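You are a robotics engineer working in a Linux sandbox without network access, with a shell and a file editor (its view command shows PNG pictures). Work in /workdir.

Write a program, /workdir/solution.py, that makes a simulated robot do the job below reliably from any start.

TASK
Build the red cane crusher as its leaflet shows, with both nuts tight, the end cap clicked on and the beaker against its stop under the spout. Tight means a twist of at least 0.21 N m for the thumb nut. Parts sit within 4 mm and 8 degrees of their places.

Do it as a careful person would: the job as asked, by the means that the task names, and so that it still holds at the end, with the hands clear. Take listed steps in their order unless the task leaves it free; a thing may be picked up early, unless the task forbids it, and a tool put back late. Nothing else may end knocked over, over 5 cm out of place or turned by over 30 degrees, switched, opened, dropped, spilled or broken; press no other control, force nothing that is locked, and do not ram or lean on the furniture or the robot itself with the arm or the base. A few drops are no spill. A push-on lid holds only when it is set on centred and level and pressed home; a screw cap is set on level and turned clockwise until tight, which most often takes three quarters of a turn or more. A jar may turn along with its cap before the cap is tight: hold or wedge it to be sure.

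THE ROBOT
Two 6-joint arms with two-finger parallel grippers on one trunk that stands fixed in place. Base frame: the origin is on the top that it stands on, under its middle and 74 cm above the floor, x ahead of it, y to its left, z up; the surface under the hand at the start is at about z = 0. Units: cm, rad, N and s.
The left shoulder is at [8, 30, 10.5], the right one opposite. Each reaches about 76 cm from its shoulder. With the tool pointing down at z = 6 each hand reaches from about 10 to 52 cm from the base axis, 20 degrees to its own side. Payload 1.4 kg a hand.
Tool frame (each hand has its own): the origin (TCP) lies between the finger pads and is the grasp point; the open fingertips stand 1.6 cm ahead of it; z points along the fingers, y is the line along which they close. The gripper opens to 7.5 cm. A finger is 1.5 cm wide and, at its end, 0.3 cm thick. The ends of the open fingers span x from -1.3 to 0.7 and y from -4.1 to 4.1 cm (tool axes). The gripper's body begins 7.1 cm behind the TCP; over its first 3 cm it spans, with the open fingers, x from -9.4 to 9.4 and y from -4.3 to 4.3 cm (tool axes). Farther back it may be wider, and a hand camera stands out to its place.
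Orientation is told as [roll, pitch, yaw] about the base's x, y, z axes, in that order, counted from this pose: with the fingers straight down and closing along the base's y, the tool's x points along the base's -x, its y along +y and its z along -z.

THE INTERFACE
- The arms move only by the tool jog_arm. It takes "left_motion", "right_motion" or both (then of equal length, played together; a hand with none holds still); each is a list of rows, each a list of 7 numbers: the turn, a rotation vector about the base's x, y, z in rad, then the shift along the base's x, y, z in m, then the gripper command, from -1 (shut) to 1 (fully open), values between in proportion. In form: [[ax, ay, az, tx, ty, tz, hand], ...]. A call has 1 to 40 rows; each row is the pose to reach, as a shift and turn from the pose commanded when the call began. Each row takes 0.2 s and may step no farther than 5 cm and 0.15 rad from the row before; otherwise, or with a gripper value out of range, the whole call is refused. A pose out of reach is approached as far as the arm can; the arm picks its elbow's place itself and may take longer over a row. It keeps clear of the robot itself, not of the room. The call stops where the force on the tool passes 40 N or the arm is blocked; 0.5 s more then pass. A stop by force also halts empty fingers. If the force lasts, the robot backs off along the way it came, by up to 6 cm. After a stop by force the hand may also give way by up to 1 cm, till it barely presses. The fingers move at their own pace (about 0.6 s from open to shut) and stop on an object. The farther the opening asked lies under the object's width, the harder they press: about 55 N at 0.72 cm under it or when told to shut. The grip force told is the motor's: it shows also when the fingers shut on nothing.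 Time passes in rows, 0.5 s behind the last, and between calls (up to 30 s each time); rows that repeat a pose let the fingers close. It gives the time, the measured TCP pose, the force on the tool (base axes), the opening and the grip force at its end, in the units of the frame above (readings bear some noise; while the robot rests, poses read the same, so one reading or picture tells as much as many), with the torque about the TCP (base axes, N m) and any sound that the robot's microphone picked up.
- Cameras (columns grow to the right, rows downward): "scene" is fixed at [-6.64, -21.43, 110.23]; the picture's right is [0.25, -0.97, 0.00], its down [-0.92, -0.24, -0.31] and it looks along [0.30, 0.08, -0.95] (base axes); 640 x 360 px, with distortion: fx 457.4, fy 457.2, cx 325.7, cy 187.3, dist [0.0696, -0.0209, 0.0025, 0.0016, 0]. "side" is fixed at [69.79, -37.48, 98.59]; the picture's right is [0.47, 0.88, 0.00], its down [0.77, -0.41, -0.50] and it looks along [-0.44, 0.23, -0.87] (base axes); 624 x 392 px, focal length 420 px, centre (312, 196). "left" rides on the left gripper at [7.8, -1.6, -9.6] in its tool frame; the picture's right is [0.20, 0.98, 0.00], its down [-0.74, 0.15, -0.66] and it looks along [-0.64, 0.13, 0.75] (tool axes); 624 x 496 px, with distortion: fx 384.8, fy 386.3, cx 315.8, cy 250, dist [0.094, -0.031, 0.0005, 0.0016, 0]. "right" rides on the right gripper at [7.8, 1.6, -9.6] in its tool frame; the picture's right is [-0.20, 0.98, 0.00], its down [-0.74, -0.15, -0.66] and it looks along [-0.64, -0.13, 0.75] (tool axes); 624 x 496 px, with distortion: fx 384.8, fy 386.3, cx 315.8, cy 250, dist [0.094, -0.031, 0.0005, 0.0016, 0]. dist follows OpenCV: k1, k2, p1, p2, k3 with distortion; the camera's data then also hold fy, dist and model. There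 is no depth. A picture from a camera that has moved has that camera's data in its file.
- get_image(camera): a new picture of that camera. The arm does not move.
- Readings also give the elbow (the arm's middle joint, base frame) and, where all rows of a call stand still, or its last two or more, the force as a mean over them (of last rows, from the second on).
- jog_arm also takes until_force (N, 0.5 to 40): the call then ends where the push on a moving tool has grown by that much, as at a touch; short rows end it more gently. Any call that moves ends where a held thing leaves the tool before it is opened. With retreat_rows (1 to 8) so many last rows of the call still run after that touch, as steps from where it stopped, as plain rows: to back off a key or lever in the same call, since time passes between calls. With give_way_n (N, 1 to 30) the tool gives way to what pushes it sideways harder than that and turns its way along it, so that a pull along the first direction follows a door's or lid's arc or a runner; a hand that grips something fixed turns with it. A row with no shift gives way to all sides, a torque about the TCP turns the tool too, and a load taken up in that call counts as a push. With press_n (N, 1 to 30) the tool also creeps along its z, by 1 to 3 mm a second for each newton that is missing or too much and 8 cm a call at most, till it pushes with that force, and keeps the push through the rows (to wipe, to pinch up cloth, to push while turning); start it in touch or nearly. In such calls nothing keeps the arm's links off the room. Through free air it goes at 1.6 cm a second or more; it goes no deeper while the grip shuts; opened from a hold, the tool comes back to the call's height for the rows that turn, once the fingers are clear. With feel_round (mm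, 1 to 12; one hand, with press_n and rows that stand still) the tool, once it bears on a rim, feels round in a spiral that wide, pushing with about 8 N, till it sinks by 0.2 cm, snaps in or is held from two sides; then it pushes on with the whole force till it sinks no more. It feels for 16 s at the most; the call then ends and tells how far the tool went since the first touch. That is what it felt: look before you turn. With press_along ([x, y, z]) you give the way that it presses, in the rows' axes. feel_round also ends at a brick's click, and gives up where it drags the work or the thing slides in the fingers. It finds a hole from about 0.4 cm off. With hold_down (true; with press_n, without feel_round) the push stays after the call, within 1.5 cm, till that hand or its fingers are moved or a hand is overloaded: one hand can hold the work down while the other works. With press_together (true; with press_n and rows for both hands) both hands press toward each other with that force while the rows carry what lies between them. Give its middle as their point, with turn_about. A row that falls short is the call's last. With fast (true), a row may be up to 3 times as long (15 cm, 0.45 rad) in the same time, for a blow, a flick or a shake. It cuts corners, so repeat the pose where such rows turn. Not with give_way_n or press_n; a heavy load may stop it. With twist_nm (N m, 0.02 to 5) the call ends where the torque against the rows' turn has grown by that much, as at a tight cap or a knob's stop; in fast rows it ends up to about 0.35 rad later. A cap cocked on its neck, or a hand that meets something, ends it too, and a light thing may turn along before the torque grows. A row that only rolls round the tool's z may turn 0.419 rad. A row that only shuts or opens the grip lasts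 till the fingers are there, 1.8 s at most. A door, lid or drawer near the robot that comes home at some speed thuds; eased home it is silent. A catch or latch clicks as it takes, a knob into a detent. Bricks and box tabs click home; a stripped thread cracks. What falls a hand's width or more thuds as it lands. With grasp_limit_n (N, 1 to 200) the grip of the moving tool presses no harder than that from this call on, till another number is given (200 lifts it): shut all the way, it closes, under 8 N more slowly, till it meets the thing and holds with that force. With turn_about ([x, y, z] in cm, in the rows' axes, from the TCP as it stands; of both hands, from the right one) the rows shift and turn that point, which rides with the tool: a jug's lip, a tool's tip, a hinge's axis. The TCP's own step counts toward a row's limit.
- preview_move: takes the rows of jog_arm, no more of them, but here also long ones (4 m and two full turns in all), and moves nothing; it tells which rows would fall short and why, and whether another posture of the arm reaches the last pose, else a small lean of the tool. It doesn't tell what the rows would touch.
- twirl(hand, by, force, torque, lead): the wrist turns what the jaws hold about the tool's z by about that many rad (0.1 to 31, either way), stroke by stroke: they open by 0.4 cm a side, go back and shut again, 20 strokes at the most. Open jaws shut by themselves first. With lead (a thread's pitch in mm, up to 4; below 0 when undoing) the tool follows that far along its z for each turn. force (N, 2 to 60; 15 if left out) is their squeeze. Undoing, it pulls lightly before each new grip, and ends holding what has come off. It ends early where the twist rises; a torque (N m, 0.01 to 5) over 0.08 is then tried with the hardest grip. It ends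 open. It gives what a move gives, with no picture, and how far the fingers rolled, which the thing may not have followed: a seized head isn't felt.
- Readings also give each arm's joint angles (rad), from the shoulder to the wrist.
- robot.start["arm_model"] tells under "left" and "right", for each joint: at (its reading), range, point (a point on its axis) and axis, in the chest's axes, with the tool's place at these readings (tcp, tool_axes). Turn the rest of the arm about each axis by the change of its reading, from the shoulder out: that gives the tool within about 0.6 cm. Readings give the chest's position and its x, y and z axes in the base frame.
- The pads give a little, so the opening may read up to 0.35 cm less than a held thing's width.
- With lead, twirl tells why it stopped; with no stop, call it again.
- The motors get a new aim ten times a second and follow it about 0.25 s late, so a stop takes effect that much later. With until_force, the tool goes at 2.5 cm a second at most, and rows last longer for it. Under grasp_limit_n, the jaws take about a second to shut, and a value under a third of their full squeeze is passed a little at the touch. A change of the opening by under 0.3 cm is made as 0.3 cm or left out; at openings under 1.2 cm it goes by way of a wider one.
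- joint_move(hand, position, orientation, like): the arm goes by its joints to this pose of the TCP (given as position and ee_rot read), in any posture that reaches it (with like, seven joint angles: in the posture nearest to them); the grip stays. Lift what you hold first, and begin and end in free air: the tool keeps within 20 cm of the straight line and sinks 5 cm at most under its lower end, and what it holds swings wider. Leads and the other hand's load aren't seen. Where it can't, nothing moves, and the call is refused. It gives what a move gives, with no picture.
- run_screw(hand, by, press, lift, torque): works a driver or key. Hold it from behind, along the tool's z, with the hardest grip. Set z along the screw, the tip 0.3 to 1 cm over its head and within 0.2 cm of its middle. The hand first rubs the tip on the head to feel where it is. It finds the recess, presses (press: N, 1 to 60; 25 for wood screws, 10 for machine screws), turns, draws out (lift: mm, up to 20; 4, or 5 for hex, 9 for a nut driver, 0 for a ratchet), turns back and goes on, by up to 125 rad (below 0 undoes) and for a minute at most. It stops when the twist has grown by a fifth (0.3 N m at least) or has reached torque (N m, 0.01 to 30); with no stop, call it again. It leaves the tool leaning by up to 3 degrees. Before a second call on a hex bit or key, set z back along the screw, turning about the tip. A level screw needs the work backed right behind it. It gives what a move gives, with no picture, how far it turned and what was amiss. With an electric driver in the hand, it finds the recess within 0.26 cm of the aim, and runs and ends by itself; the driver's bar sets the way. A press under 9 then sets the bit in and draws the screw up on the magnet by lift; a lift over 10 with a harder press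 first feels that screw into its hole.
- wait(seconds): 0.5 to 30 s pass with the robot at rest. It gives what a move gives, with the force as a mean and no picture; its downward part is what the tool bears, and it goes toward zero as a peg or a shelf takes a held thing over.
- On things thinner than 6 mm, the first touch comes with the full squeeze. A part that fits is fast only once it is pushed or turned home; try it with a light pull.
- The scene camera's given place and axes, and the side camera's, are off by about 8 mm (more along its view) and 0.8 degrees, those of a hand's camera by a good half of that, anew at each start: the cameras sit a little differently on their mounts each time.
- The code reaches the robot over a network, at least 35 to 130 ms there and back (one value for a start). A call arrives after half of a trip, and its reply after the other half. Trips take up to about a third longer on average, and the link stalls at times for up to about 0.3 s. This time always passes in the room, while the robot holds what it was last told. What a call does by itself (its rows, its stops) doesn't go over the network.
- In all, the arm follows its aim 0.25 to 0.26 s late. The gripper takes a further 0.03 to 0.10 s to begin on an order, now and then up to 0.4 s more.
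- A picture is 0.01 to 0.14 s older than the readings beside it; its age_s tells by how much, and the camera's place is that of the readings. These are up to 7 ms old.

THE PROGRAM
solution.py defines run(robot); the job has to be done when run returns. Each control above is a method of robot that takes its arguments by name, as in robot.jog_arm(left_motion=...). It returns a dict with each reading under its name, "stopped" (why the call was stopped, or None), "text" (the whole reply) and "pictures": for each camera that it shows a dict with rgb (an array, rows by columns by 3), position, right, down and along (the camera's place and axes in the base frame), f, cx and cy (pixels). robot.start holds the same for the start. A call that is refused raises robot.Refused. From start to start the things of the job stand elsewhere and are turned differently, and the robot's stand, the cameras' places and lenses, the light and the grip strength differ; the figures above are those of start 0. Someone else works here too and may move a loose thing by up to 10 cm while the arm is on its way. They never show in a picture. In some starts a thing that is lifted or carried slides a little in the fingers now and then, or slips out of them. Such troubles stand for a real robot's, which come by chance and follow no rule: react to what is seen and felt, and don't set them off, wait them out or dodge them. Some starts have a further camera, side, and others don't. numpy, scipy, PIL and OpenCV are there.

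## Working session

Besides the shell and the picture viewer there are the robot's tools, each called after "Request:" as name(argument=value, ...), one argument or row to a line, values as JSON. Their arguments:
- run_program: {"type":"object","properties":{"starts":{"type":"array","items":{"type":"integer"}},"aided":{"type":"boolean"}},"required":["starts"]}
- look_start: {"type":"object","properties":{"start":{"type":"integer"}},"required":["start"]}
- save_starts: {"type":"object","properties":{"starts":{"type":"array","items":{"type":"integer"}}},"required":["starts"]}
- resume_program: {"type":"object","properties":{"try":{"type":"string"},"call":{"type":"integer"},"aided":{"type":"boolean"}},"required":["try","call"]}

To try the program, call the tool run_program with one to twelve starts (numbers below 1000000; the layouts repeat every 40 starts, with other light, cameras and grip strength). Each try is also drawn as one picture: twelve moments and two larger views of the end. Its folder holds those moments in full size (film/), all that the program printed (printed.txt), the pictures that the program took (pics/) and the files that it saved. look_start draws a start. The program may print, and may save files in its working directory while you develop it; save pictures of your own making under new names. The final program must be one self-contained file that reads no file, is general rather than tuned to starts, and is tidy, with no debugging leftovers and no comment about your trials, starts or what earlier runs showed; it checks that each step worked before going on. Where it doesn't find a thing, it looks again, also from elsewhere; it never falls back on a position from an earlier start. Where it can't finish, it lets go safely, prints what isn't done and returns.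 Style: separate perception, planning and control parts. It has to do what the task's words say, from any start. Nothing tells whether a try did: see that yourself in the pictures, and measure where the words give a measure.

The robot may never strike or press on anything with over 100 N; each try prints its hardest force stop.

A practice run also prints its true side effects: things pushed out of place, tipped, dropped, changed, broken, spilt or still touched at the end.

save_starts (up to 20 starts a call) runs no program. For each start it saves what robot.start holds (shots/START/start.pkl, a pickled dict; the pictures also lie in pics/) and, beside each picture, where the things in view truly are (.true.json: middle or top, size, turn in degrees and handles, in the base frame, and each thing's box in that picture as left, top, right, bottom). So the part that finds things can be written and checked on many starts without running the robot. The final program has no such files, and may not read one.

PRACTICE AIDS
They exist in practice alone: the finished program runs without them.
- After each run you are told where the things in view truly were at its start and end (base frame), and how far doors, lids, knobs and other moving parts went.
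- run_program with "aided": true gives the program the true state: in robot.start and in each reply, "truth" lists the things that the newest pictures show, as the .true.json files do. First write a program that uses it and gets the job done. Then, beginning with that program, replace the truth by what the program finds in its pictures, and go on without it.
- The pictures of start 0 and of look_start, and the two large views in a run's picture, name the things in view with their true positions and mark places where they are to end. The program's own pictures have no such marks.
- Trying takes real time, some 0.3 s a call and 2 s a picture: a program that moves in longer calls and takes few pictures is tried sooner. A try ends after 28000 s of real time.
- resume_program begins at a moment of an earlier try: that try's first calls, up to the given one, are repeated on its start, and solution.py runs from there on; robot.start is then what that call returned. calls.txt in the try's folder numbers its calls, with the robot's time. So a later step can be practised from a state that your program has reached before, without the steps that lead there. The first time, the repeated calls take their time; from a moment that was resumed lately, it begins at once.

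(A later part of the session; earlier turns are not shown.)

View /workdir/tmp/a.png

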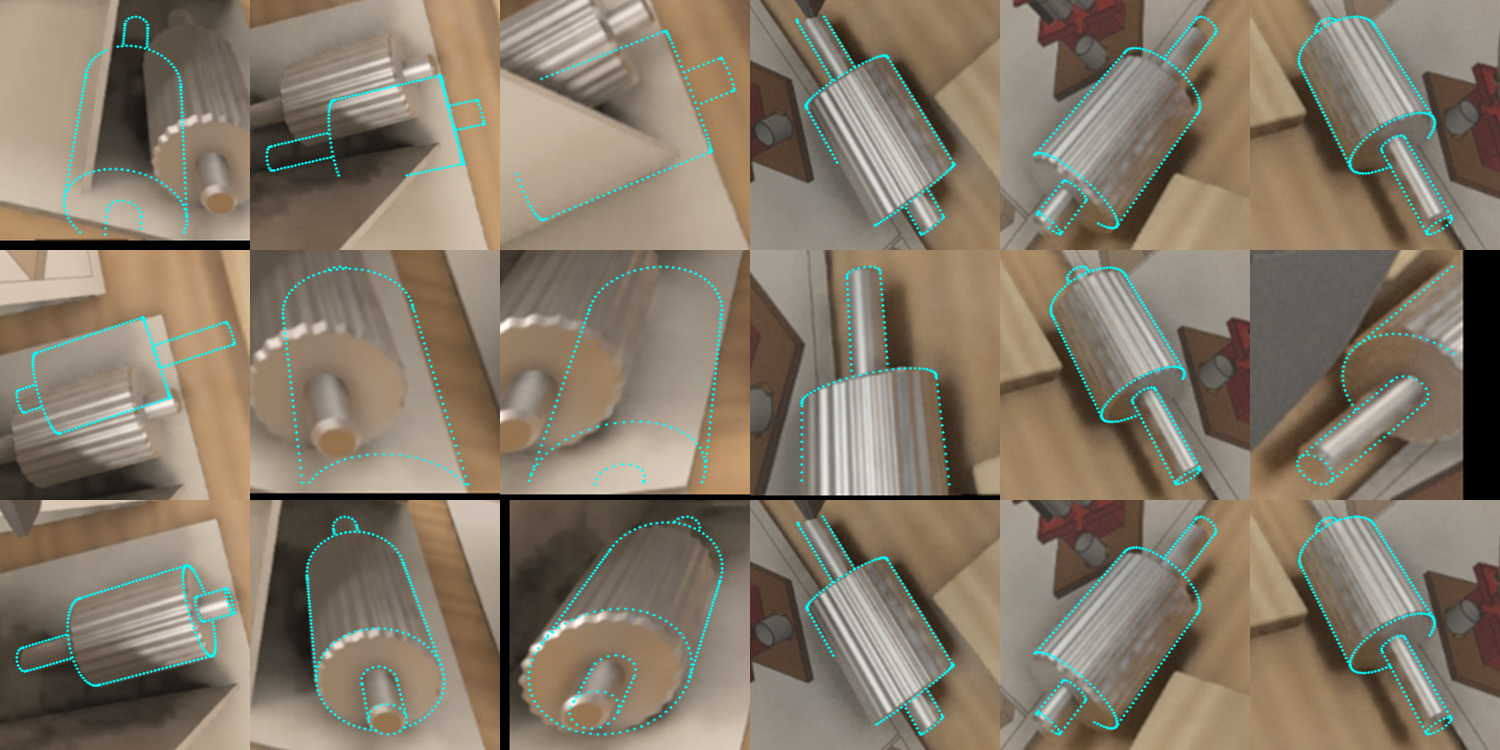

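```bash
cd /workdir; sed -n '1,/^def cover/p' src/f_find.py | head -75; cat > tmp/q4.py <<'EOF'
import sys;sys.path.insert(0,'dev')
from lib import *
rows=[]
for run,ns in (('027_start18',(145,141,139,67,61)),('027_start0',(139,137,141,62,64))):
    S,P=runall(run,0,146);P={p.n:p for p in P}
    print([(c.at[:3,3].round(1).tolist(),c.half.round(1).tolist()) for c in S.clutter])
    rows.append(np.hstack([P[n].rgb[::-1,::-1,::-1] for n in ns]));rows.append(np.hstack([cv2.cvtColor(tints_of(P[n],S.wood)[TINTS.index('ribbed')][::-1,::-1],cv2.COLOR_GRAY2BGR) for n in ns]))
cv2.imwrite('tmp/a.png',cv2.resize(np.vstack(rows),None,fx=.55,fy=.55,interpolation=cv2.INTER_AREA))
EOF
python3 tmp/q4.py
```

```text
# ======================================================================================================================
# Perception: finding things on the table
# ======================================================================================================================

TINTS = ("red", "brass", "grey", "black", "odd", "pale", "ribbed", "plumb")


def ramp(values, low, high):
    return np.clip((values - low) / (high - low), 0, 1)


def disc(radius):
    return cv2.getStructuringElement(cv2.MORPH_ELLIPSE, (2 * int(round(radius)) + 1,) * 2)


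class Chart:
    """A grid over a part of the table."""

    def __init__(self, xs, ys, pitch):
        self.low, self.pitch = np.array([xs[0], ys[0]], float), pitch
        axes = [np.arange(*span, pitch) for span in (xs, ys)]
        self.places = lattice(*axes).reshape(len(axes[0]), -1, 2)

    def points(self, z):
        return np.dstack([self.places, np.full(self.places.shape[:2], z)])

    def read(self, values, points):
        cells = (np.reshape(points, (-1, np.shape(points)[-1]))[:, :2] - self.low) / self.pitch
        return ndimage.map_coordinates(values, cells.T, order=1, mode="nearest").reshape(np.shape(points)[:-1])

    def peaks(self, values, least, apart):
        """Places and values of the peaks, the highest first."""
        top = (values >= cv2.dilate(values, disc(apart / self.pitch))) & (values > least)
        order = np.argsort(-values[top])
        return list(zip(self.places[top][order], values[top][order]))


def wood_hues(pictures):
    """For each hand, the warmth and the reddishness of the table's wood in its pictures."""
    points, found = Chart((10, 44), (-50, 60), 1.5).points(0.5).reshape(-1, 3), {}
    for picture in pictures:
        pixels = picture.project(points[picture.shows(points)])[0]
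        if len(pixels):
            found.setdefault(picture.hand, []).append(sample(picture.hues(), pixels[None])[0, :, :2])
    return tuple(tuple(np.median(np.concatenate(found.get(hand) or found[OTHER[hand]]), 0)) for hand in HANDS)


@functools.lru_cache(10)
def tints_of(picture, wood):
    """How much (0 to 255) each pixel has of each of the tints, and last whether it is clear of the robot."""
    warmth, red, light = cv2.split(picture.hues() - np.float32([*wood[HANDS.index(picture.hand)], 0]))
    small = np.clip(cv2.resize(light, None, fx=0.25, fy=0.25) * 45, 0, 255).astype(np.uint8)
    shade = cv2.resize(cv2.medianBlur(small, 31), tuple(picture.size)) / np.float32(45) - light
    ridges = picture.ridges()[BORDER:-BORDER, BORDER:-BORDER]
    down = -picture.frame.world()[2, :3]
    away = (np.dstack(np.meshgrid(*map(np.arange, picture.size))) - picture.centre) * down[2] - picture.focal * down[:2]
    angle = 2 * np.arctan2(away[..., 1], away[..., 0], dtype=np.float32)
    plumb = cv2.dilate(-ridges[..., 0] * np.cos(angle) - ridges[..., 1] * np.sin(angle), disc(2))
    ribs = cv2.magnitude(*cv2.split(cv2.blur(ridges, (17, 17))))
    tints = [ramp(red, 0.17, 0.32), ramp(-red, 0.07, 0.22), ramp(-warmth, 0.17, 0.33),
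             ramp(shade, 0.1, 0.45) * ramp(-warmth, 0.05, 0.22), ramp(cv2.magnitude(warmth, 1.5 * red), 0.18, 0.3),
             ramp(-warmth, -0.12, 0.18), ramp(ribs, 0.25, 0.5), ramp(plumb, 0.3, 0.9), np.ones_like(red)]
    clear = picture.clear_of_robot()
    return np.array([(tint * clear).astype(np.uint8) for tint in tints])


def cover(kind, wood, at, picture, reach=0, step=2):
[([31.2, 53.7, 0.0], [10.8, 12.2, 9.0]), ([31.2, 53.7, 0.0], [13.8, 15.2, 1.5]), ([19.8, -91.8, 0.0], [9.2, 23.8, 9.0]), ([19.8, -91.8, 0.0], [12.2, 26.8, 1.5])]
[([58.2, 4.1, 13.5], [9.2, 27.0, 13.5]), ([31.8, 71.3, 0.0], [17.0, 11.8, 9.0]), ([31.8, 71.3, 0.0], [20.0, 14.8, 1.5]), ([9.6, 62.2, 0.0], [4.2, 4.1, 9.0]), ([9.6, 62.2, 0.0], [7.2, 7.1, 1.5]), ([20.2, -81.7, 0.0], [23.2, 9.5, 9.0]), ([20.2, -81.7, 0.0], [26.2, 12.5, 1.5])]
```

View /workdir/tmp/a.png

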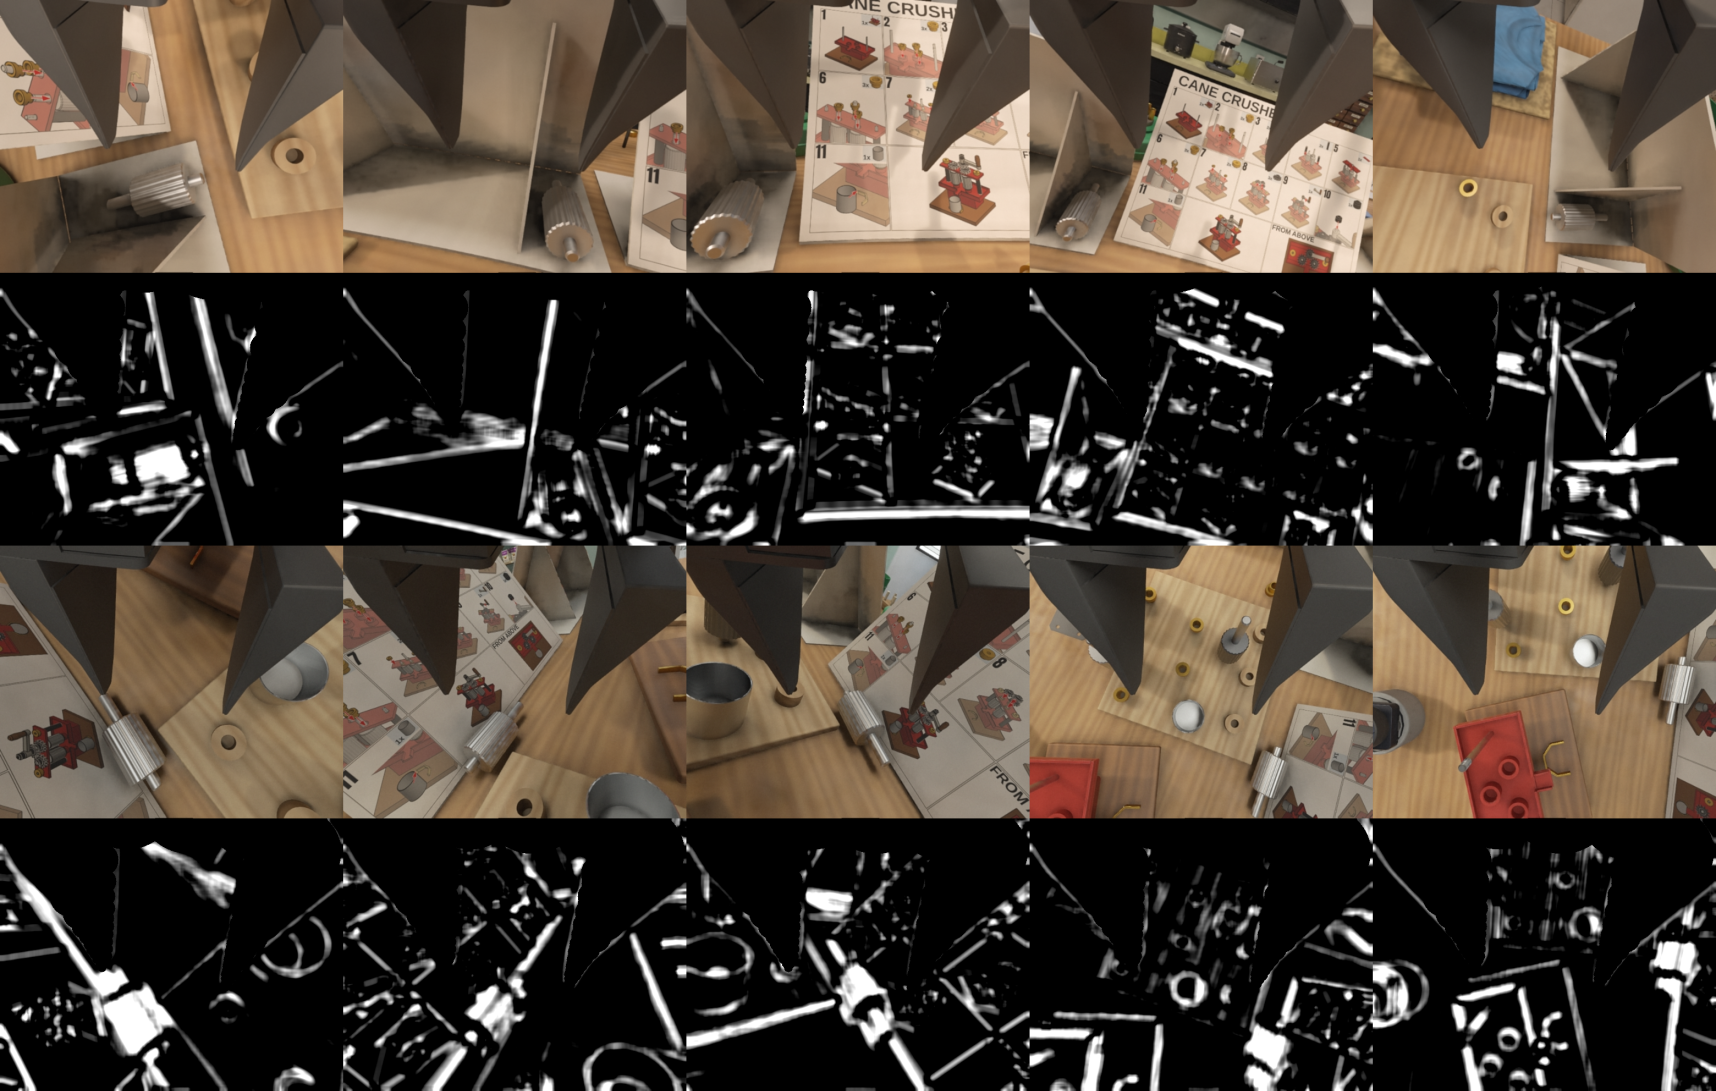

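```bash
cd /workdir; python3 - <<'EOF'
import pickle,glob,numpy as np
for f in sorted(glob.glob('/workdir/runs/02[3-7]_start*/scene.pkl')):
    d=pickle.load(open(f,'rb'));by=d['base'][1,3]
    print(f.split('/')[-2],len(glob.glob(f[:-9]+'keep/*.png')),' | '.join('%.1f %.1f %.1f'%(a[0,3],a[1,3]-by,(np.degrees(np.arctan2(a[1,0],a[0,0]))+90)%180-90) for a in d['stands']),'bad',[round(c[0][1,3]-by) for c in d['clutter'] if abs(c[1][1]-27)<.01],len(d['boards']),len(d['parts']))
EOF
sed -n '/^class Calibration/,/def anchor/p' src/e_calib.py | grep -n "def \|self\.[a-z_]* *=\|self\.[a-z_]*, self" | head -30; sed -n 100,113p dev/lib.py
```

```text
023_start0 0 50.0 6.4 5.0 | 66.5 56.0 0.2 | 66.8 -38.3 0.2 bad [10] 2 19
023_start1 0 46.8 10.0 -0.9 | 65.6 55.9 -0.4 | 64.9 -38.3 -0.4 bad [] 2 20
023_start10 0 49.3 9.4 3.7 | 65.8 58.5 -0.1 | 65.7 -35.1 -0.3 bad [] 2 20
023_start11 0 49.1 7.8 -3.3 | 65.3 55.5 -0.3 | 64.9 -37.4 0.2 bad [] 2 19
023_start2 0 50.2 13.0 -0.5 | 66.0 58.0 -0.6 | 65.3 -36.0 -0.3 bad [] 2 18
023_start5 0 53.8 10.9 -7.7 | 67.1 56.6 -0.4 | 66.4 -37.4 -0.3 bad [] 2 20
023_start6 0 48.5 10.1 0.9 | 64.1 56.7 1.0 | 65.6 -36.5 0.5 bad [] 2 20
023_start7 0 46.4 11.1 1.0 | 65.5 55.2 0.1 | 65.8 -39.3 0.3 bad [] 2 20
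023_start9 0 49.0 5.8 1.1 | 66.5 57.2 0.6 | 66.9 -37.2 0.1 bad [] 2 18
024_start0 71 49.9 6.5 5.0 | 66.6 56.0 0.1 | 66.7 -38.2 0.3 bad [10] 2 20
024_start12 61 47.0 11.9 0.1 | 61.5 56.2 -0.1 | 61.3 -38.3 -0.1 bad [] 2 20
024_start16 77 50.7 6.5 2.0 | 66.0 56.4 0.0 | 66.2 -36.3 0.0 bad [] 2 20
024_start18 85 49.0 9.6 -3.7 | 65.3 54.9 -0.6 | 64.3 -39.3 -0.6 bad [] 2 20
024_start2 63 50.2 13.0 -0.4 | 66.1 58.0 -0.7 | 65.3 -35.9 -0.4 bad [] 2 20
024_start20 99 49.2 7.9 2.4 | 65.2 57.9 0.2 | 65.8 -36.4 0.2 bad [] 2 20
024_start4 90 47.9 4.6 -3.3 | 65.2 54.1 -0.4 | 64.9 -39.8 -0.2 bad [] 2 20
024_start9 72 49.0 6.0 1.1 | 66.7 57.1 0.6 | 66.8 -37.2 -0.2 bad [] 2 20
025_start13 61 48.7 8.0 -2.5 | 66.7 56.7 -0.0 | 66.7 -37.4 0.0 bad [] 2 20
025_start14 64 48.2 9.8 -2.8 | 64.8 56.4 0.2 | 65.3 -37.7 0.3 bad [] 2 20
025_start17 110 47.4 6.4 -0.7 | 64.7 55.3 0.5 | 64.3 -36.8 4.5 bad [] 2 20
025_start22 113 44.6 7.2 4.7 | 61.2 56.2 0.0 | 61.2 -38.0 -0.0 bad [] 2 20
025_start24 67 47.7 8.6 0.8 | 64.8 58.5 -0.5 | 64.4 -35.7 -0.1 bad [] 2 20
025_start25 66 47.8 9.4 0.1 | 65.5 59.2 0.3 | 65.5 -34.7 -0.1 bad [] 2 20
025_start26 68 49.0 8.5 -4.2 | 65.8 56.6 0.1 | 64.9 -36.0 0.4 bad [] 2 20
025_start27 60 47.5 13.5 -0.2 | 66.1 56.9 -0.9 | 65.7 -36.4 -0.8 bad [] 2 20
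026_start16 184 50.8 9.6 1.9 | 66.4 57.4 0.1 | 66.0 -35.8 0.6 bad [] 2 19
026_start2 261 50.1 12.8 -0.6 | 65.9 58.2 -0.9 | 65.2 -36.0 -0.3 bad [] 2 20
026_start22 198 44.1 7.3 4.0 | 61.1 55.7 -0.3 | 60.6 -38.2 -0.2 bad [] 2 20
026_start4 538 47.9 5.1 -3.3 | 65.2 54.2 -0.5 | 64.8 -39.9 0.1 bad [] 2 20
027_start0 1047 50.0 6.5 5.0 | 66.6 56.0 0.1 | 66.8 -38.2 0.3 bad [10] 2 18
027_start12 488 47.1 11.9 0.0 | 61.6 56.1 -0.1 | 61.4 -38.3 -0.1 bad [] 2 20
027_start18 1056 49.0 10.0 -3.6 | 65.2 54.7 -0.6 | 64.3 -39.3 -0.9 bad [] 2 19
027_start20 266 49.1 9.2 2.4 | 65.1 57.9 0.4 | 65.9 -36.3 0.1 bad [] 2 20
027_start22 1005 44.1 7.2 4.4 | 61.1 55.6 -0.4 | 60.6 -38.1 -0.3 bad [] 2 20
027_start28 267 49.8 13.7 0.2 | 66.1 57.2 -0.1 | 66.0 -37.0 -0.1 bad [] 2 20
027_start29 263 49.9 11.0 -1.5 | 65.3 57.9 -0.4 | 64.9 -36.7 -0.2 bad [] 2 20
027_start31 453 49.1 5.5 1.0 | 66.2 55.8 -0.5 | 65.7 -38.4 -0.8 bad [] 2 20
5:    def __init__(self, arms, pictures):
6:        self.arms, self.pictures = arms, pictures
7:        self.view, self.point, self.slopes = find_tracks(pictures)
10:        self.count = self.point.max() + 1
11:        self.strays = np.zeros((len(pictures), 6))
18:    def anchor(self, things, reaches):
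def stage1(run,n=45):
    """far pictures (calibrated), later pictures, scene without parts"""
    f=f'/workdir/tmp/F{run}.pkl';d=pickle.load(open(f'/workdir/runs/{run}/scene.pkl','rb'))
    P,M=survey(run)
    if not os.path.exists(f):
        C=Calibration(M,P[:n]);reball(P[:n],M);S=unpack_scene(d);B=Part(BASE,Frame(find_base(P[:n]),None));C.anchor([B],(20,10,5,3,3,3,3,3,3,2.5,2.5,2))
        G=B.frame.at@inverse(S.base.frame.at);L=[Part(p.kind,Frame(G@p.frame.at,None)) for p in S.parts if p.kind is not GEAR and abs(p.frame.at[2,2])>.9999]
        C.anchor([B]+L,(3,3,2.5,2,1.6));G=S.base.frame.at@inverse(B.frame.at)
        pickle.dump([G@p.frame.at for p in P[:n]],open(f,'wb'))
    for h in HANDS: M[h].values=d['values'][h]
    for p in P: p.frame.at=M[p.hand].camera(p.read)[0];p.frame.cov=doubt(.2*DEG,.08)
    reball(P,M)
    for p,c in zip(P,pickle.load(open(f,'rb'))): p.frame.at=c;p.frame.cov=None
    S=unpack_scene(d);S.found,S.parts=S.parts,[];return P[:n],P[n:],S,M
```

```bash
cd /workdir; sed -n '/^class Calibration/,/def anchor/p' src/e_calib.py | head -20;  cat > tmp/q5.py <<'EOF'
import sys;sys.path.insert(0,'dev')
from lib import *
S,P=runall('027_start0',0,100);print(len(P))
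sh,fr=S.stands[0];V=best_views(P,carry(fr.at,sh.middle),12,10,())
ims=[]
for p in V[:8]:
    o=Outline(p,sh,fr,());im=np.ascontiguousarray(p.rgb[:,:,::-1])
    for x in o.lay()[1]: cv2.circle(im,tuple(np.round(x).astype(int)),1,(255,255,0),-1)
    ims.append(im[::-1,::-1])
cv2.imwrite('tmp/a.png',cv2.resize(np.vstack([np.hstack(ims[:4]),np.hstack(ims[4:])]),None,fx=.7,fy=.7,interpolation=cv2.INTER_AREA))
EOF
python3 tmp/q5.py
```

```text
class Calibration:
    """Fits the arms' values, each picture's small stray from them and the points seen, all to the pictures."""
    STRAY = np.r_[[0.12 * DEG] * 3, [0.05] * 3]

    def __init__(self, arms, pictures):
        self.arms, self.pictures = arms, pictures
        self.view, self.point, self.slopes = find_tracks(pictures)
        if len(self.view) < 500:
            raise Trouble("too few features to calibrate the arms by")
        self.count = self.point.max() + 1
        self.strays = np.zeros((len(pictures), 6))
        self._place_cameras()
        for k in range(26):
            if k in (0, 4, 8, 14):
                self._triangulate()
            self._improve(max(0.5, 25 * 0.8 ** k))

    def anchor(self, things, reaches):
48
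```

View /workdir/tmp/a.png

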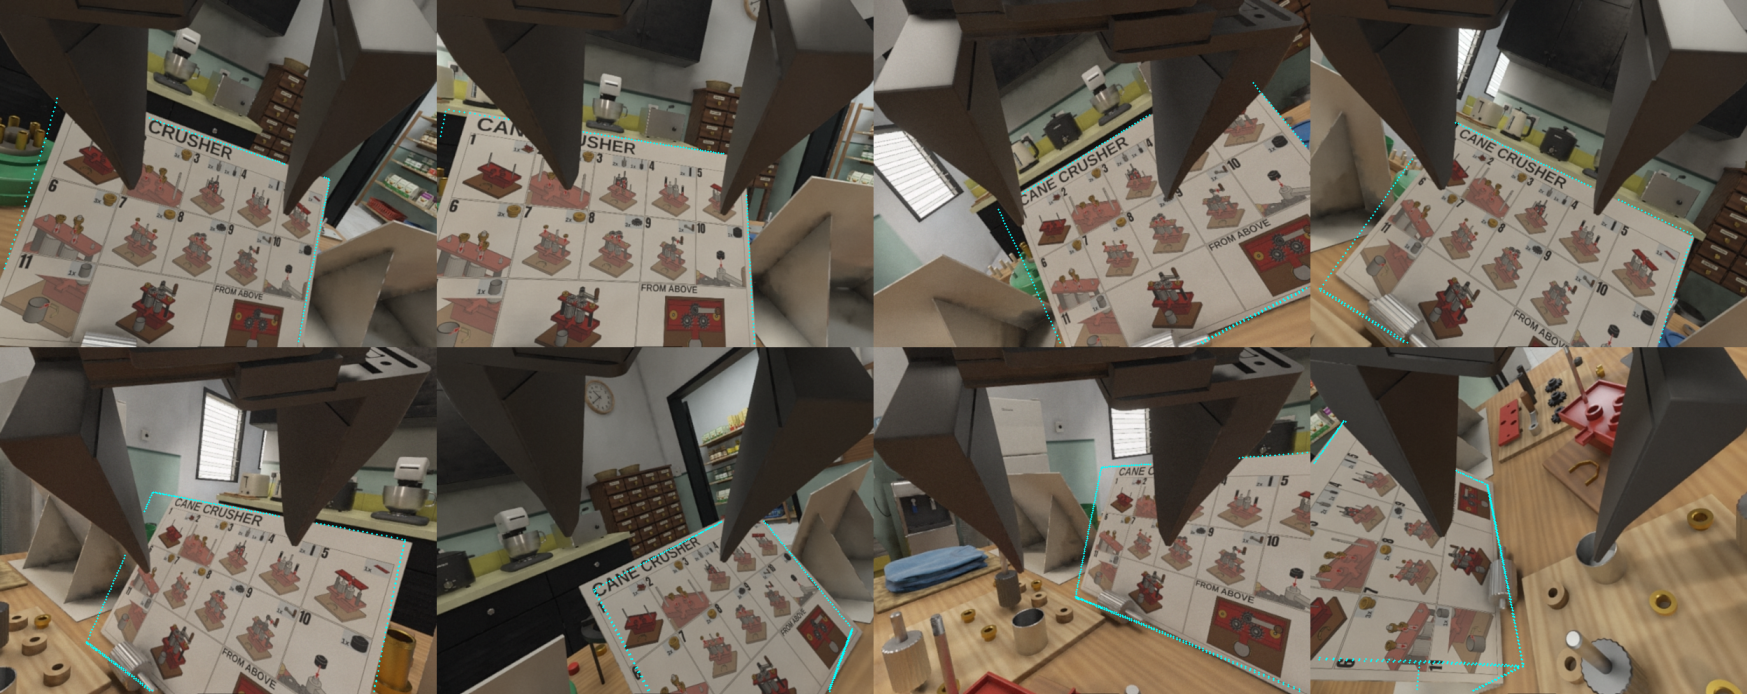

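```bash
cd /workdir; sed -n '/    def anchor/,$p' src/e_calib.py | grep -n "self.points\|def " ; cat dev/sub.py; sed -n '/^class Picture/,/^class Outline/p' src/d_sight.py
```

```text
1:    def anchor(self, things, reaches):
12:    def _showing(self, thing, frame):
20:    def _place_cameras(self):
29:    def _triangulate(self):
34:        self.points = np.linalg.solve(*(summed(self.point, a, self.count) for a in (across, aims)))[..., 0]
36:    def _from_points(self, width):
39:        offsets = self.points[self.point] - self.cameras[self.view, :3, 3]
52:        firm += np.eye(3) * (30 / (norm(self.points - (25, 0, 25)) + 20) ** 2)[:, None, None]
61:    def _improve(self, width, outlines=(), priors=None, reach=2.0):
81:        self.points += follow(self.chain @ step[:ends])
def sub(f,a,b,n=1):
    f=f if '/' in f else [x for x in __import__('glob').glob('/workdir/src/%s*.py'%f)][0]
    s=open(f).read();assert a in s,(f,a);open(f,'w').write(s.replace(a,b) if n==0 else s.replace(a,b,n))
def between(f,a,b,new):
    """replace from the start of a up to (not including) b; b None = to the end"""
    f=f if '/' in f else [x for x in __import__('glob').glob('/workdir/src/%s*.py'%f)][0]
    s=open(f).read();i=s.index(a);j=len(s) if b is None else s.index(b,i+1);open(f,'w').write(s[:i]+new+s[j:])
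class Picture:
    """A picture with its lens, its camera's frame and the balls of the robot that may hide things in it."""

    def __init__(self, shot, hand, read, frame, robot_balls):
        self.rgb, self.hand, self.read, self.frame = shot["rgb"], hand, read, frame
        self.place_robot(robot_balls)
        self.focal = np.array([shot["f"], shot.get("fy", shot["f"])])
        self.centre = np.array([shot["cx"], shot["cy"]])
        self.dist = np.array(shot.get("dist", np.zeros(5)), float)
        self.size = np.array(self.rgb.shape[1::-1])

    def place_robot(self, balls):
        """Keeps the balls of the robot's pieces, each as middles and radii, in the camera's frame."""
        middles, radii = (np.concatenate(column) for column in zip(*balls))
        self.robot_balls = carry(inverse(self.frame.world()), middles), radii

    def eye(self):
        return self.frame.world()[:3, 3]

    def project(self, points):
        """Pixels and depths of points."""
        local = carry(inverse(self.frame.world()), np.reshape(points, (-1, 3))).reshape(np.shape(points))
        x, y = np.moveaxis(np.clip(local[..., :2] / np.maximum(local[..., 2:], 0.5), -1.4, 1.4), -1, 0)
        k1, k2, p1, p2, k3 = self.dist
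        r2 = x * x + y * y
        gain = 1 + r2 * (k1 + r2 * (k2 + r2 * k3))
        bent = np.stack([x * gain + 2 * p1 * x * y + p2 * (r2 + 2 * x * x),
                         y * gain + 2 * p2 * x * y + p1 * (r2 + 2 * y * y)], -1)
        return bent * self.focal + self.centre, local[..., 2]

    def slopes(self, pixels):
        """x / z and y / z in the camera's frame for pixels."""
        lens = np.array([[self.focal[0], 0, self.centre[0]], [0, self.focal[1], self.centre[1]], [0, 0, 1]])
        return cv2.undistortPoints(np.array(pixels, float).reshape(-1, 1, 2), lens, self.dist)[:, 0]

    def on_level(self, pixels, z):
        """Where the rays of pixels meet the level z."""
        rays = np.c_[self.slopes(pixels), np.ones(len(pixels))] @ self.frame.world()[:3, :3].T
        return self.eye() + rays * ((z - self.eye()[2]) / np.minimum(rays[:, 2:], -1e-3))

    def faces(self, point, size=0.0):
        """Whether a ball may lie in the picture."""
        pixel, depth = self.project(point)
        return 3 < depth < 75 and np.all(np.abs(pixel - self.size / 2) < self.size / 2 + size * self.focal / depth)

    def shows(self, points, border=4, pad=0.18):
        """Which points lie in the picture and not behind the robot."""
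        pixels, depth = self.project(points)
        seen = (depth > 3) & np.all((pixels > border) & (pixels < self.size - 1 - border), -1)
        if seen.any():
            balls, radii = self.robot_balls[0], self.robot_balls[1] + pad
            rays = carry(inverse(self.frame.world()), points[seen])
            near = in_the_way(balls, radii, rays) & (norm(balls) > radii + 2.3)
            along = unit(rays) @ balls[near].T
            seen[seen] = ~np.any((dot(balls[near], balls[near]) - along ** 2 < radii[near] ** 2) & (along > 0)
                                 & (along < norm(rays, True)), 1)
        return seen

    def clear_of_robot(self, pad=5):
        """A mask of the pixels that do not show the robot."""
        mask = np.full(self.rgb.shape[:2], 255, np.uint8)
        middles, radii = self.robot_balls
        (pixels, depths), ranges = self.project(carry(self.frame.world(), middles)), norm(middles)
        for k in np.flatnonzero((depths > 0.55 * ranges) & (ranges > radii + 2.5)):
            size = self.focal[0] * radii[k] * ranges[k] / depths[k] ** 2
            cv2.circle(mask, pixels[k].astype(int), int(size + pad), 0, -1)
        return mask

    @functools.lru_cache(10)
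    def tones(self):
        """Log brightness and two log colour ratios, smoothed."""
        mix = np.array([[0.3, 0.5, 0.2], [1.3, -1.3, 0.0], [0.45, 0.45, -0.9]], np.float32)
        return cv2.GaussianBlur(cv2.transform(cv2.log(self.rgb + np.float32(22)), mix), (0, 0), 0.8)

    @functools.lru_cache(10)
    def ridges(self):
        """Each pixel's edge as a vector at twice its angle, of a length that levels off at one; with a border."""
        gx, gy = (cv2.Scharr(self.tones(), cv2.CV_32F, d, 1 - d, scale=1 / 32) for d in (1, 0))
        xx, yy, xy = (cv2.GaussianBlur(cv2.transform(a * b, np.ones((1, 3))), (0, 0), 0.7)
                      for a, b in ((gx, gx), (gy, gy), (gx, gy)))
        floor = max(0.022 ** 2, 3 * float(np.percentile((xx + yy)[::4, ::4], 30)))
        scale = floor + 0.6 * (xx + yy) + 0.6 * cv2.GaussianBlur(xx + yy, (0, 0), 2.5)
        return cv2.copyMakeBorder(cv2.merge([(xx - yy) / scale, 2 * xy / scale]), *[BORDER] * 4, cv2.BORDER_CONSTANT)

    def hues(self):
        """Warmth, reddishness and log brightness."""
        mix = np.array([[1, 0, -1], [1, -2, 1], [0.3, 0.5, 0.2]], np.float32)
        return cv2.transform(cv2.log(cv2.GaussianBlur(self.rgb, (0, 0), 1.0) + np.float32(12)), mix)


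def in_the_way(middles, radii, rays):
    """Which balls may meet any of the rays; all are told from the eye."""
    sight = rays.mean(0)
    share = np.clip(middles @ sight / (sight @ sight), 0, 1)
    return norm(middles - share[:, None] * sight) < radii + norm(rays - sight).max()


def unhidden(points, eye, solids):
    """Which points no solid hides from the eye."""
    seen, rays = np.ones(len(points), bool), points - eye
    if len(points) and len(solids):
        middles, halves = np.array([s.at[:3, 3] for s in solids]), np.array([s.half for s in solids])
        for solid in itertools.compress(solids, in_the_way(middles - eye, norm(halves), rays)):
            enter, leave = solid.span(eye, rays)
            seen &= ~((enter < leave - 1e-6) & (enter < 1) & (leave > 0))
    return seen


class Outline:
```

```bash
cd /workdir; grep "^ok" runs/027_start22/log.txt | head -20 | grep "gear\|nut\|cap\|crank" | sed -e 's/  */ /g;s/\[ /[/g;s/ \]/]/g'; awk '/checkpoint.*s13/{p=1} p' runs/027_start22/log.txt | grep -v "^  v\|^measure\|^plan\|^real\|^side\|^slide\|^hold\|^peck\|^off" | head -90 | sed -e 's/  */ /g;s/\[ /[/g;s/ \]/]/g' | cut -c1-130
```

```text
ok thumb nut [11.37 -2.47 0.75] 189 1.0 0
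ok thumb nut [15.73 6.25 1.93] 193 1.05 0
ok gear [22.4 6.79 2.18] 290 0.73 0
ok end cap [17.55 -19.82 0.98] 135 1.04 180
ok gear [22.4 -10.18 2.18] 237 0.79 0
ok gear [22.42 -1.71 2.18] 215 0.78 0
ok crank [30.54 15.5 1.28] 373 0.95 90
== checkpoint 713 s13 t=1484 cpu=223
LEG 13 thumb nut left [11.2 -2.62 0.75] 30.0 (0, 0, 1.0) False 2.35
sighted thumb nut [-0.42 0.51 -0.] 0.32
TROUBLE the thumb nut is not where it was
inspect [11.2 -2.62 1.2] 3 3 thumb nut 124.75 0.96
ok thumb nut [11.29 -2.54 0.84] 125 0.96 6
LEG 13 thumb nut left [11.29 -2.54 0.84] 30.0 (0, 0, 1.0) False 4.67
sighted thumb nut [-0.78 0.51 -0.08] 0.36
TROUBLE the thumb nut is not where it was
inspect [11.29 -2.54 1.2] 3 3 thumb nut 117.13 0.88
ok thumb nut [11.32 -2.54 0.75] 117 0.88 0
LEG 13 thumb nut left [11.32 -2.54 0.75] 30.0 (0, 0, 1.0) False 7.82
sighted thumb nut [-0.57 0.6 0.06] 0.3
TROUBLE the thumb nut is not where it was
inspect [11.32 -2.54 1.2] 3 3 thumb nut 137.31 0.98
ok thumb nut [11.25 -2.49 0.87] 137 0.98 8
LEG 13 thumb nut left [11.25 -2.49 0.87] 37.5 (0, 0, 1.0) False 6.75
sighted thumb nut [-1.07 0.12 -0.05] 0.44
TROUBLE the thumb nut is not where it was
inspect [11.25 -2.49 1.2] 3 3 thumb nut 141.78 1.0
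ok thumb nut [11.27 -2.55 0.88] 142 1.0 9
LEG 13 thumb nut left [11.27 -2.55 0.88] -22.5 (0, 0, 1.0) True 7.21
sighted thumb nut [-0.47 0.59 0.04] 0.87
sighted thumb nut [-0.05 0. 0.19] 0.89
at grasp [0.04 0.13 -0.17]
closed thumb nut -0.21 56.8
put [0.09 -0.04 -0.06]
LEG 13 thumb nut left [40. 22.33 0.8] 30.0 (0, 0, 1.0) False 2.1
sighted thumb nut [0.23 0.29 -0.2] 0.95
sighted thumb nut [0. 0.2 -0.03] 0.92
at grasp [0.08 -0.01 0.07]
closed thumb nut -0.05 55.7
VERIFY thumb nut 0.82 151.86 [0.02 -0.03 -0.03] [-0.08 -0.16] -89.4
stroke left 90.0 22.46 2.88
nut [0.01 -0.02 -0.08] 0.7
nut [-0.14 -0. -0.02] 0.68
nut [-0.02 0.02 -0.04] 0.52
nut [0.02 -0.03 0.05] 0.35
nut [0.03 0.01 -0.01] 0.18
nut [-0.03 0.03 0.03] -0.01
 ! 954 jog_arm [('stopped', 'stopped in row 11 (left hand): the torque grew by the amount asked; the commanded pose is now the mea
nut [0.03 -0.03 -0.05] -0.08
twist 0.49 0.47
== checkpoint 978 s14 t=2103 cpu=249
LEG 14 gear right [22.4 -10.18 2.18] 45.0 (0, 0, 1.6) True 10.2
sighted gear [-0.11 0.03 -0.18] 0.82
sighted gear [-0. 0.09 -0.04] 0.83
at grasp [-0.01 -0.13 0.05]
closed gear -0.1 51.8
put [0.06 -0.02 -0.34]
LEG 14 gear right [16. -9.74 3.78] 67.5 (0, 0, 1.6) False 4.09
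sighted gear [-0.34 -0.23 -0.05] 0.44
TROUBLE the gear is not where it was
inspect [16. -9.74 2.38] 3 3 gear -92.03 0.2
inspect [15.85 -9.89 2.3] 9 4 gear -124.34 0.19
inspect [6.94 -24.08 2.3] 9 3 gear -72.89 0.17
inspect [4.3 -21.11 0.9] 12 3 gear -112.2 0.18
inspect [9.25 -21.44 0.9] 12 5 gear -180.42 0.21
inspect [42.6 53.49 3.3] 38 3 gear -1.53 0.39
inspect [47.88 -20.76 0.9] 41 3 gear -118.39 0.19
inspect [42.93 45.24 2.3] 43 3 gear 41.94 0.54
inspect [15.54 -9.87 2.3] 43 4 gear -156.68 0.17
inspect [49.2 69.99 0.9] 44 4 gear -55.29 0.19
inspect [29.07 51.51 0.9] 47 4 gear -141.02 0.12
inspect [6.96 37.65 2.3] 47 3 gear -74.41 0.18
inspect [44.91 23.13 2.3] 50 3 gear 88.7 0.86
inspect [3. 5.31 0.9] 53 3 gear -0.32 0.4
inspect [6.96 -23.4 2.3] 53 3 gear -109.51 0.16
inspect [46.89 1.68 0.9] 56 4 gear -119.24 0.18
inspect [7.62 17.19 2.3] 57 3 gear -100.17 0.11
inspect [8.28 23.46 2.3] 57 3 gear -69.21 0.19
inspect [9.93 23.79 2.3] 60 4 gear -81.37 0.24
inspect [3. -20.76 0.9] 60 3 gear -86.23 0.19
LEG 14 gear right [22.42 -1.71 2.18] 45.0 (0, 0, 1.6) True 10.33
sighted gear [-0.04 -0.01 -0.18] 0.82
sighted gear [-0.12 0.15 -0.02] 0.83
at grasp [0.04 -0.11 0.02]
closed gear -0.15 49.2
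put [0.1 0.13 -0.35]
LEG 14 gear right [24. -13.67 3.78] 67.5 (0, 0, 1.6) False 4.13
sighted gear [-0.02 0.29 -0.1] 0.47
sighted gear [-0.29 -0.36 -0.19] 0.78
at grasp [-0. -0.15 0.01]
closed gear -0.1 54.6
VERIFY gear 0.53 90.36 [0.01 -0.09 0.03] [-0.87 -0.46] -34.56
== checkpoint 1172 s15 t=2618 cpu=390
LEG 15 gear left [22.4 6.79 2.18] 30.0 (0, 0, 1.6) False 3.49
sighted gear [-0.37 0.45 -0.18] 0.77
sighted gear [0.11 0.12 0.01] 0.71
at grasp [0.01 0.04 -0.03]
```

```bash
cd /workdir; python3 - <<'EOF'
import pickle
M=pickle.load(open('/workdir/runs/027_start22/meta.pkl','rb'))
print([(m['n'],m['cam'][0]) for m in M if 713<m['n']<790 or 978<m['n']<1025])
for m in M:
    if m['n'] in range(978,1020): print(m['n'],[(t['centre'],t['tilt']) for t in m['truth'] if t['name']=='gear'])
EOF
sed -n '/^def rests_for/,/^def topples_for/p' src/h_plan.py; grep -n "^GEAR" -A8 src/c_shape.py;  grep -n "^NUT" -A6 src/c_shape.py; grep -n "^class Kind" -A42 src/c_shape.py
```

```text
[(716, 'l'), (720, 'l'), (722, 'l'), (724, 'r'), (726, 'r'), (728, 'r'), (733, 'l'), (735, 'l'), (737, 'l'), (739, 'r'), (741, 'r'), (744, 'r'), (748, 'l'), (751, 'l'), (755, 'l'), (759, 'r'), (762, 'r'), (765, 'r'), (770, 'l'), (773, 'l'), (775, 'l'), (777, 'r'), (780, 'r'), (782, 'r'), (786, 'l'), (788, 'l'), (980, 'r'), (982, 'r'), (986, 'r'), (995, 'r'), (999, 'l'), (1002, 'l'), (1005, 'r'), (1009, 'r'), (1011, 'r'), (1014, 'r'), (1016, 'r'), (1018, 'r'), (1020, 'r'), (1022, 'r'), (1024, 'r')]
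980 [([22.0, 7.0, 2.2], 0), ([22.0, -1.5, 2.2], 0)]
982 [([22.0, 7.0, 2.2], 0), ([22.0, -1.5, 2.2], 0)]
986 [([22.0, 7.0, 2.2], 0), ([22.0, -1.5, 2.2], 0)]
995 [([22.0, 7.0, 2.2], 0), ([22.0, -1.5, 2.2], 0)]
999 [([22.0, 7.0, 2.2], 0), ([22.0, -1.5, 2.2], 0)]
1002 [([22.0, 7.0, 2.2], 0), ([22.0, -1.5, 2.2], 0)]
1005 [([22.0, 7.0, 2.2], 0), ([22.0, -1.5, 2.2], 0)]
1009 [([22.0, 7.0, 2.2], 0), ([22.0, -1.5, 2.2], 0)]
1011 [([22.0, 7.0, 2.2], 0), ([22.0, -1.5, 2.2], 0)]
1014 [([22.0, 7.0, 2.2], 0), ([22.0, -1.5, 2.2], 0)]
1016 [([22.0, 7.0, 2.2], 0), ([22.0, -1.5, 2.2], 0)]
1018 [([22.0, 7.0, 2.2], 0), ([22.0, -1.5, 2.2], 0)]
def rests_for(scene, part):
    """Poses in which a part may be let go on the table, each with the pose in which it then lies."""
    kind, tall = part.kind, standing(scene.solids([part]) + TRUNK)
    axis = X if kind.fold == 1 else Y
    for spot in free_spots(scene, tall, 8 if kind.fold == 1 else 5):
        for tilts, angle in itertools.product(kind.puts, np.arange(8) * np.pi / 4):
            if tilts[0] or not angle or kind.fold == 1:
                turns = [rot_about(Z, angle) @ rot_about(axis, tilt * DEG) for tilt in tilts]
                rest = [kind.resting(turn, spot, spot[2] + 0.05) for turn in turns]
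                corners = spot + 1.08 * (carry(rest[0], kind.corners) - spot)
                inside = carry(rest[0], kind.balls[:, :3])
                if (min((solid.distance(inside) - kind.balls[:, 3]).min() for solid in tall) > 1.4
                        and (kind.fold != 1 or np.abs(scene.ground(corners) - spot[2]).max() < 0.3)):
                    yield rest


def topples_for(scene, part, rng):
198:GEAR = Kind("gear", _gear_shape(), ("black", "grey"), (0, 180, 24, 150), 12, [Grip((0, 0, 1.6), 2.4, past=(0.5, 0.3))],
199-            ((0, 0), (30, 0), (90, 90)), 0.03)
200-CRANK = Kind("crank", _crank_shape(), ("grey",), (0, 85, -85), 1,
201-             [Grip((0, 0, 1.3), 2.6, past=(0.9, 0.5)), Grip((8.8, 0, 4.2), 2.2, effort=4.0),
202-              Grip((8.8, 0, 3.3), 2.2, 1.3, effort=8.0)],
203-             ((0, 0), (89, 89), (-89, -89)), 0.06)
204-CAP = Kind("end cap", Shape([tube(1.2, 0, 1.25)], [tube(1.2, 0, 1.6)], rings=[(0, 0, 0, 0.66, -1)]), ("black",),
205-           (0, 180, 90), 0, [Grip((0, 0, 0.75), 2.4, past=(0.5, 0.55))], ((0, 0), (20, 0), (90, 90), (103, 90)))
206-BEAKER = Kind("beaker", Shape([tube(2.52, 0, 0.2, smooth=True), tube(2.52, 0, 4.8, 2.37)], [tube(2.52, 0, 4.8)],
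196:NUT = Kind("thumb nut", Shape([tube(0.87, 0, 0.5, 0.5), tube(1.47, 0.5, 1.5, 0.42)]), ("brass",), (0, 90, 55, 180), 0,
197-           [Grip((0, 0, 1.0), 2.9, past=(0.65, 0.35))], ((0, 0), (20, 0), (90, 90), (103, 90)))
198-GEAR = Kind("gear", _gear_shape(), ("black", "grey"), (0, 180, 24, 150), 12, [Grip((0, 0, 1.6), 2.4, past=(0.5, 0.3))],
199-            ((0, 0), (30, 0), (90, 90)), 0.03)
200-CRANK = Kind("crank", _crank_shape(), ("grey",), (0, 85, -85), 1,
201-             [Grip((0, 0, 1.3), 2.6, past=(0.9, 0.5)), Grip((8.8, 0, 4.2), 2.2, effort=4.0),
202-              Grip((8.8, 0, 3.3), 2.2, 1.3, effort=8.0)],
80:class Kind:
81-    """A kind of part, with its z along its axis. `signs` tell how it looks, its tints first, `rests` the tilts about its x
82-    in which it lies, and `fold` tells how often it repeats about its axis (0 if it is round). `puts` holds the tilts in
83-    which it may be let go on the table, each with the tilt that it then takes."""
84-    name: str
85-    shape: Shape
86-    signs: tuple = ()
87-    rests: tuple = (0,)
88-    fold: int = 0
89-    grips: tuple = ()
90-    puts: tuple = ((0, 0),)
91-    mass: float = 0.02
92-
93-    def __post_init__(self):
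94-        rim = np.concatenate([heading(np.arange(16) * np.pi / 8) + end * Z for end in (-1, 1)])
95-        self.hulls = [carry(s.at, (rim if s.round else lattice(*[(-1, 1)] * 3)) * s.half) for s in self.shape.rough]
96-        self.corners = np.concatenate(self.hulls)
97-        self.balls = np.concatenate([_balls_of(solid) for solid in self.shape.rough])
98-        self.centre = np.average([s.at[:3, 3] for s in self.shape.rough], 0, [s.half.prod() for s in self.shape.rough])
99-
100-    def resting(self, axes, middle, level):
101-        """The pose in which the part, so turned, stands on a level with its middle over a point."""
102-        origin = np.r_[middle[:2], 0] - axes @ self.shape.middle
103-        origin[2] = level - (self.corners @ axes[2]).min()
104-        return pose(origin, axes)
105-
106-
107-def _balls_of(solid):
108-    radius = min(solid.half.min(), 1.2)
109-    counts = np.ceil(2 * (solid.half - radius) / max(radius, 0.6) - 0.01).astype(int) + 1
110-    points = lattice(*[np.linspace(radius - half, half - radius, n) for half, n in zip(solid.half, counts)])
111-    if solid.round:
112-        points[:, :2] *= np.abs(points[:, :2]).max(1, keepdims=True) / np.maximum(norm(points[:, :2], True), 1e-9)
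113-    return np.c_[carry(solid.at, points), np.full(len(points), 1.15 * radius)]
114-
115-
116-SOCKETS = ((-3.1, 1.55), (3.1, 1.55), (0.0, 4.85))
117-STUDS = ((-8.2, 3.2), (8.2, 3.2))
118-BOARD_TOP, BASE_TOP, TRAY_FLOOR, SOCKET_TOP, STUD_TOP = 1.2, 1.6, 8.0, 9.2, 18.6
119-PLATE_TOP, THREAD = 17.1, 0.75
120-STOP_MIDDLE = np.array([0.0, -5.62, 0.0])
121-
122-
```

```bash
cd /workdir; python3 dev/pics.py 027_start22 716 733 748 770 786 986 995 1005 1009 1011 1014 1016 -s 0.62 -c 4
```

```text
(no output)
```

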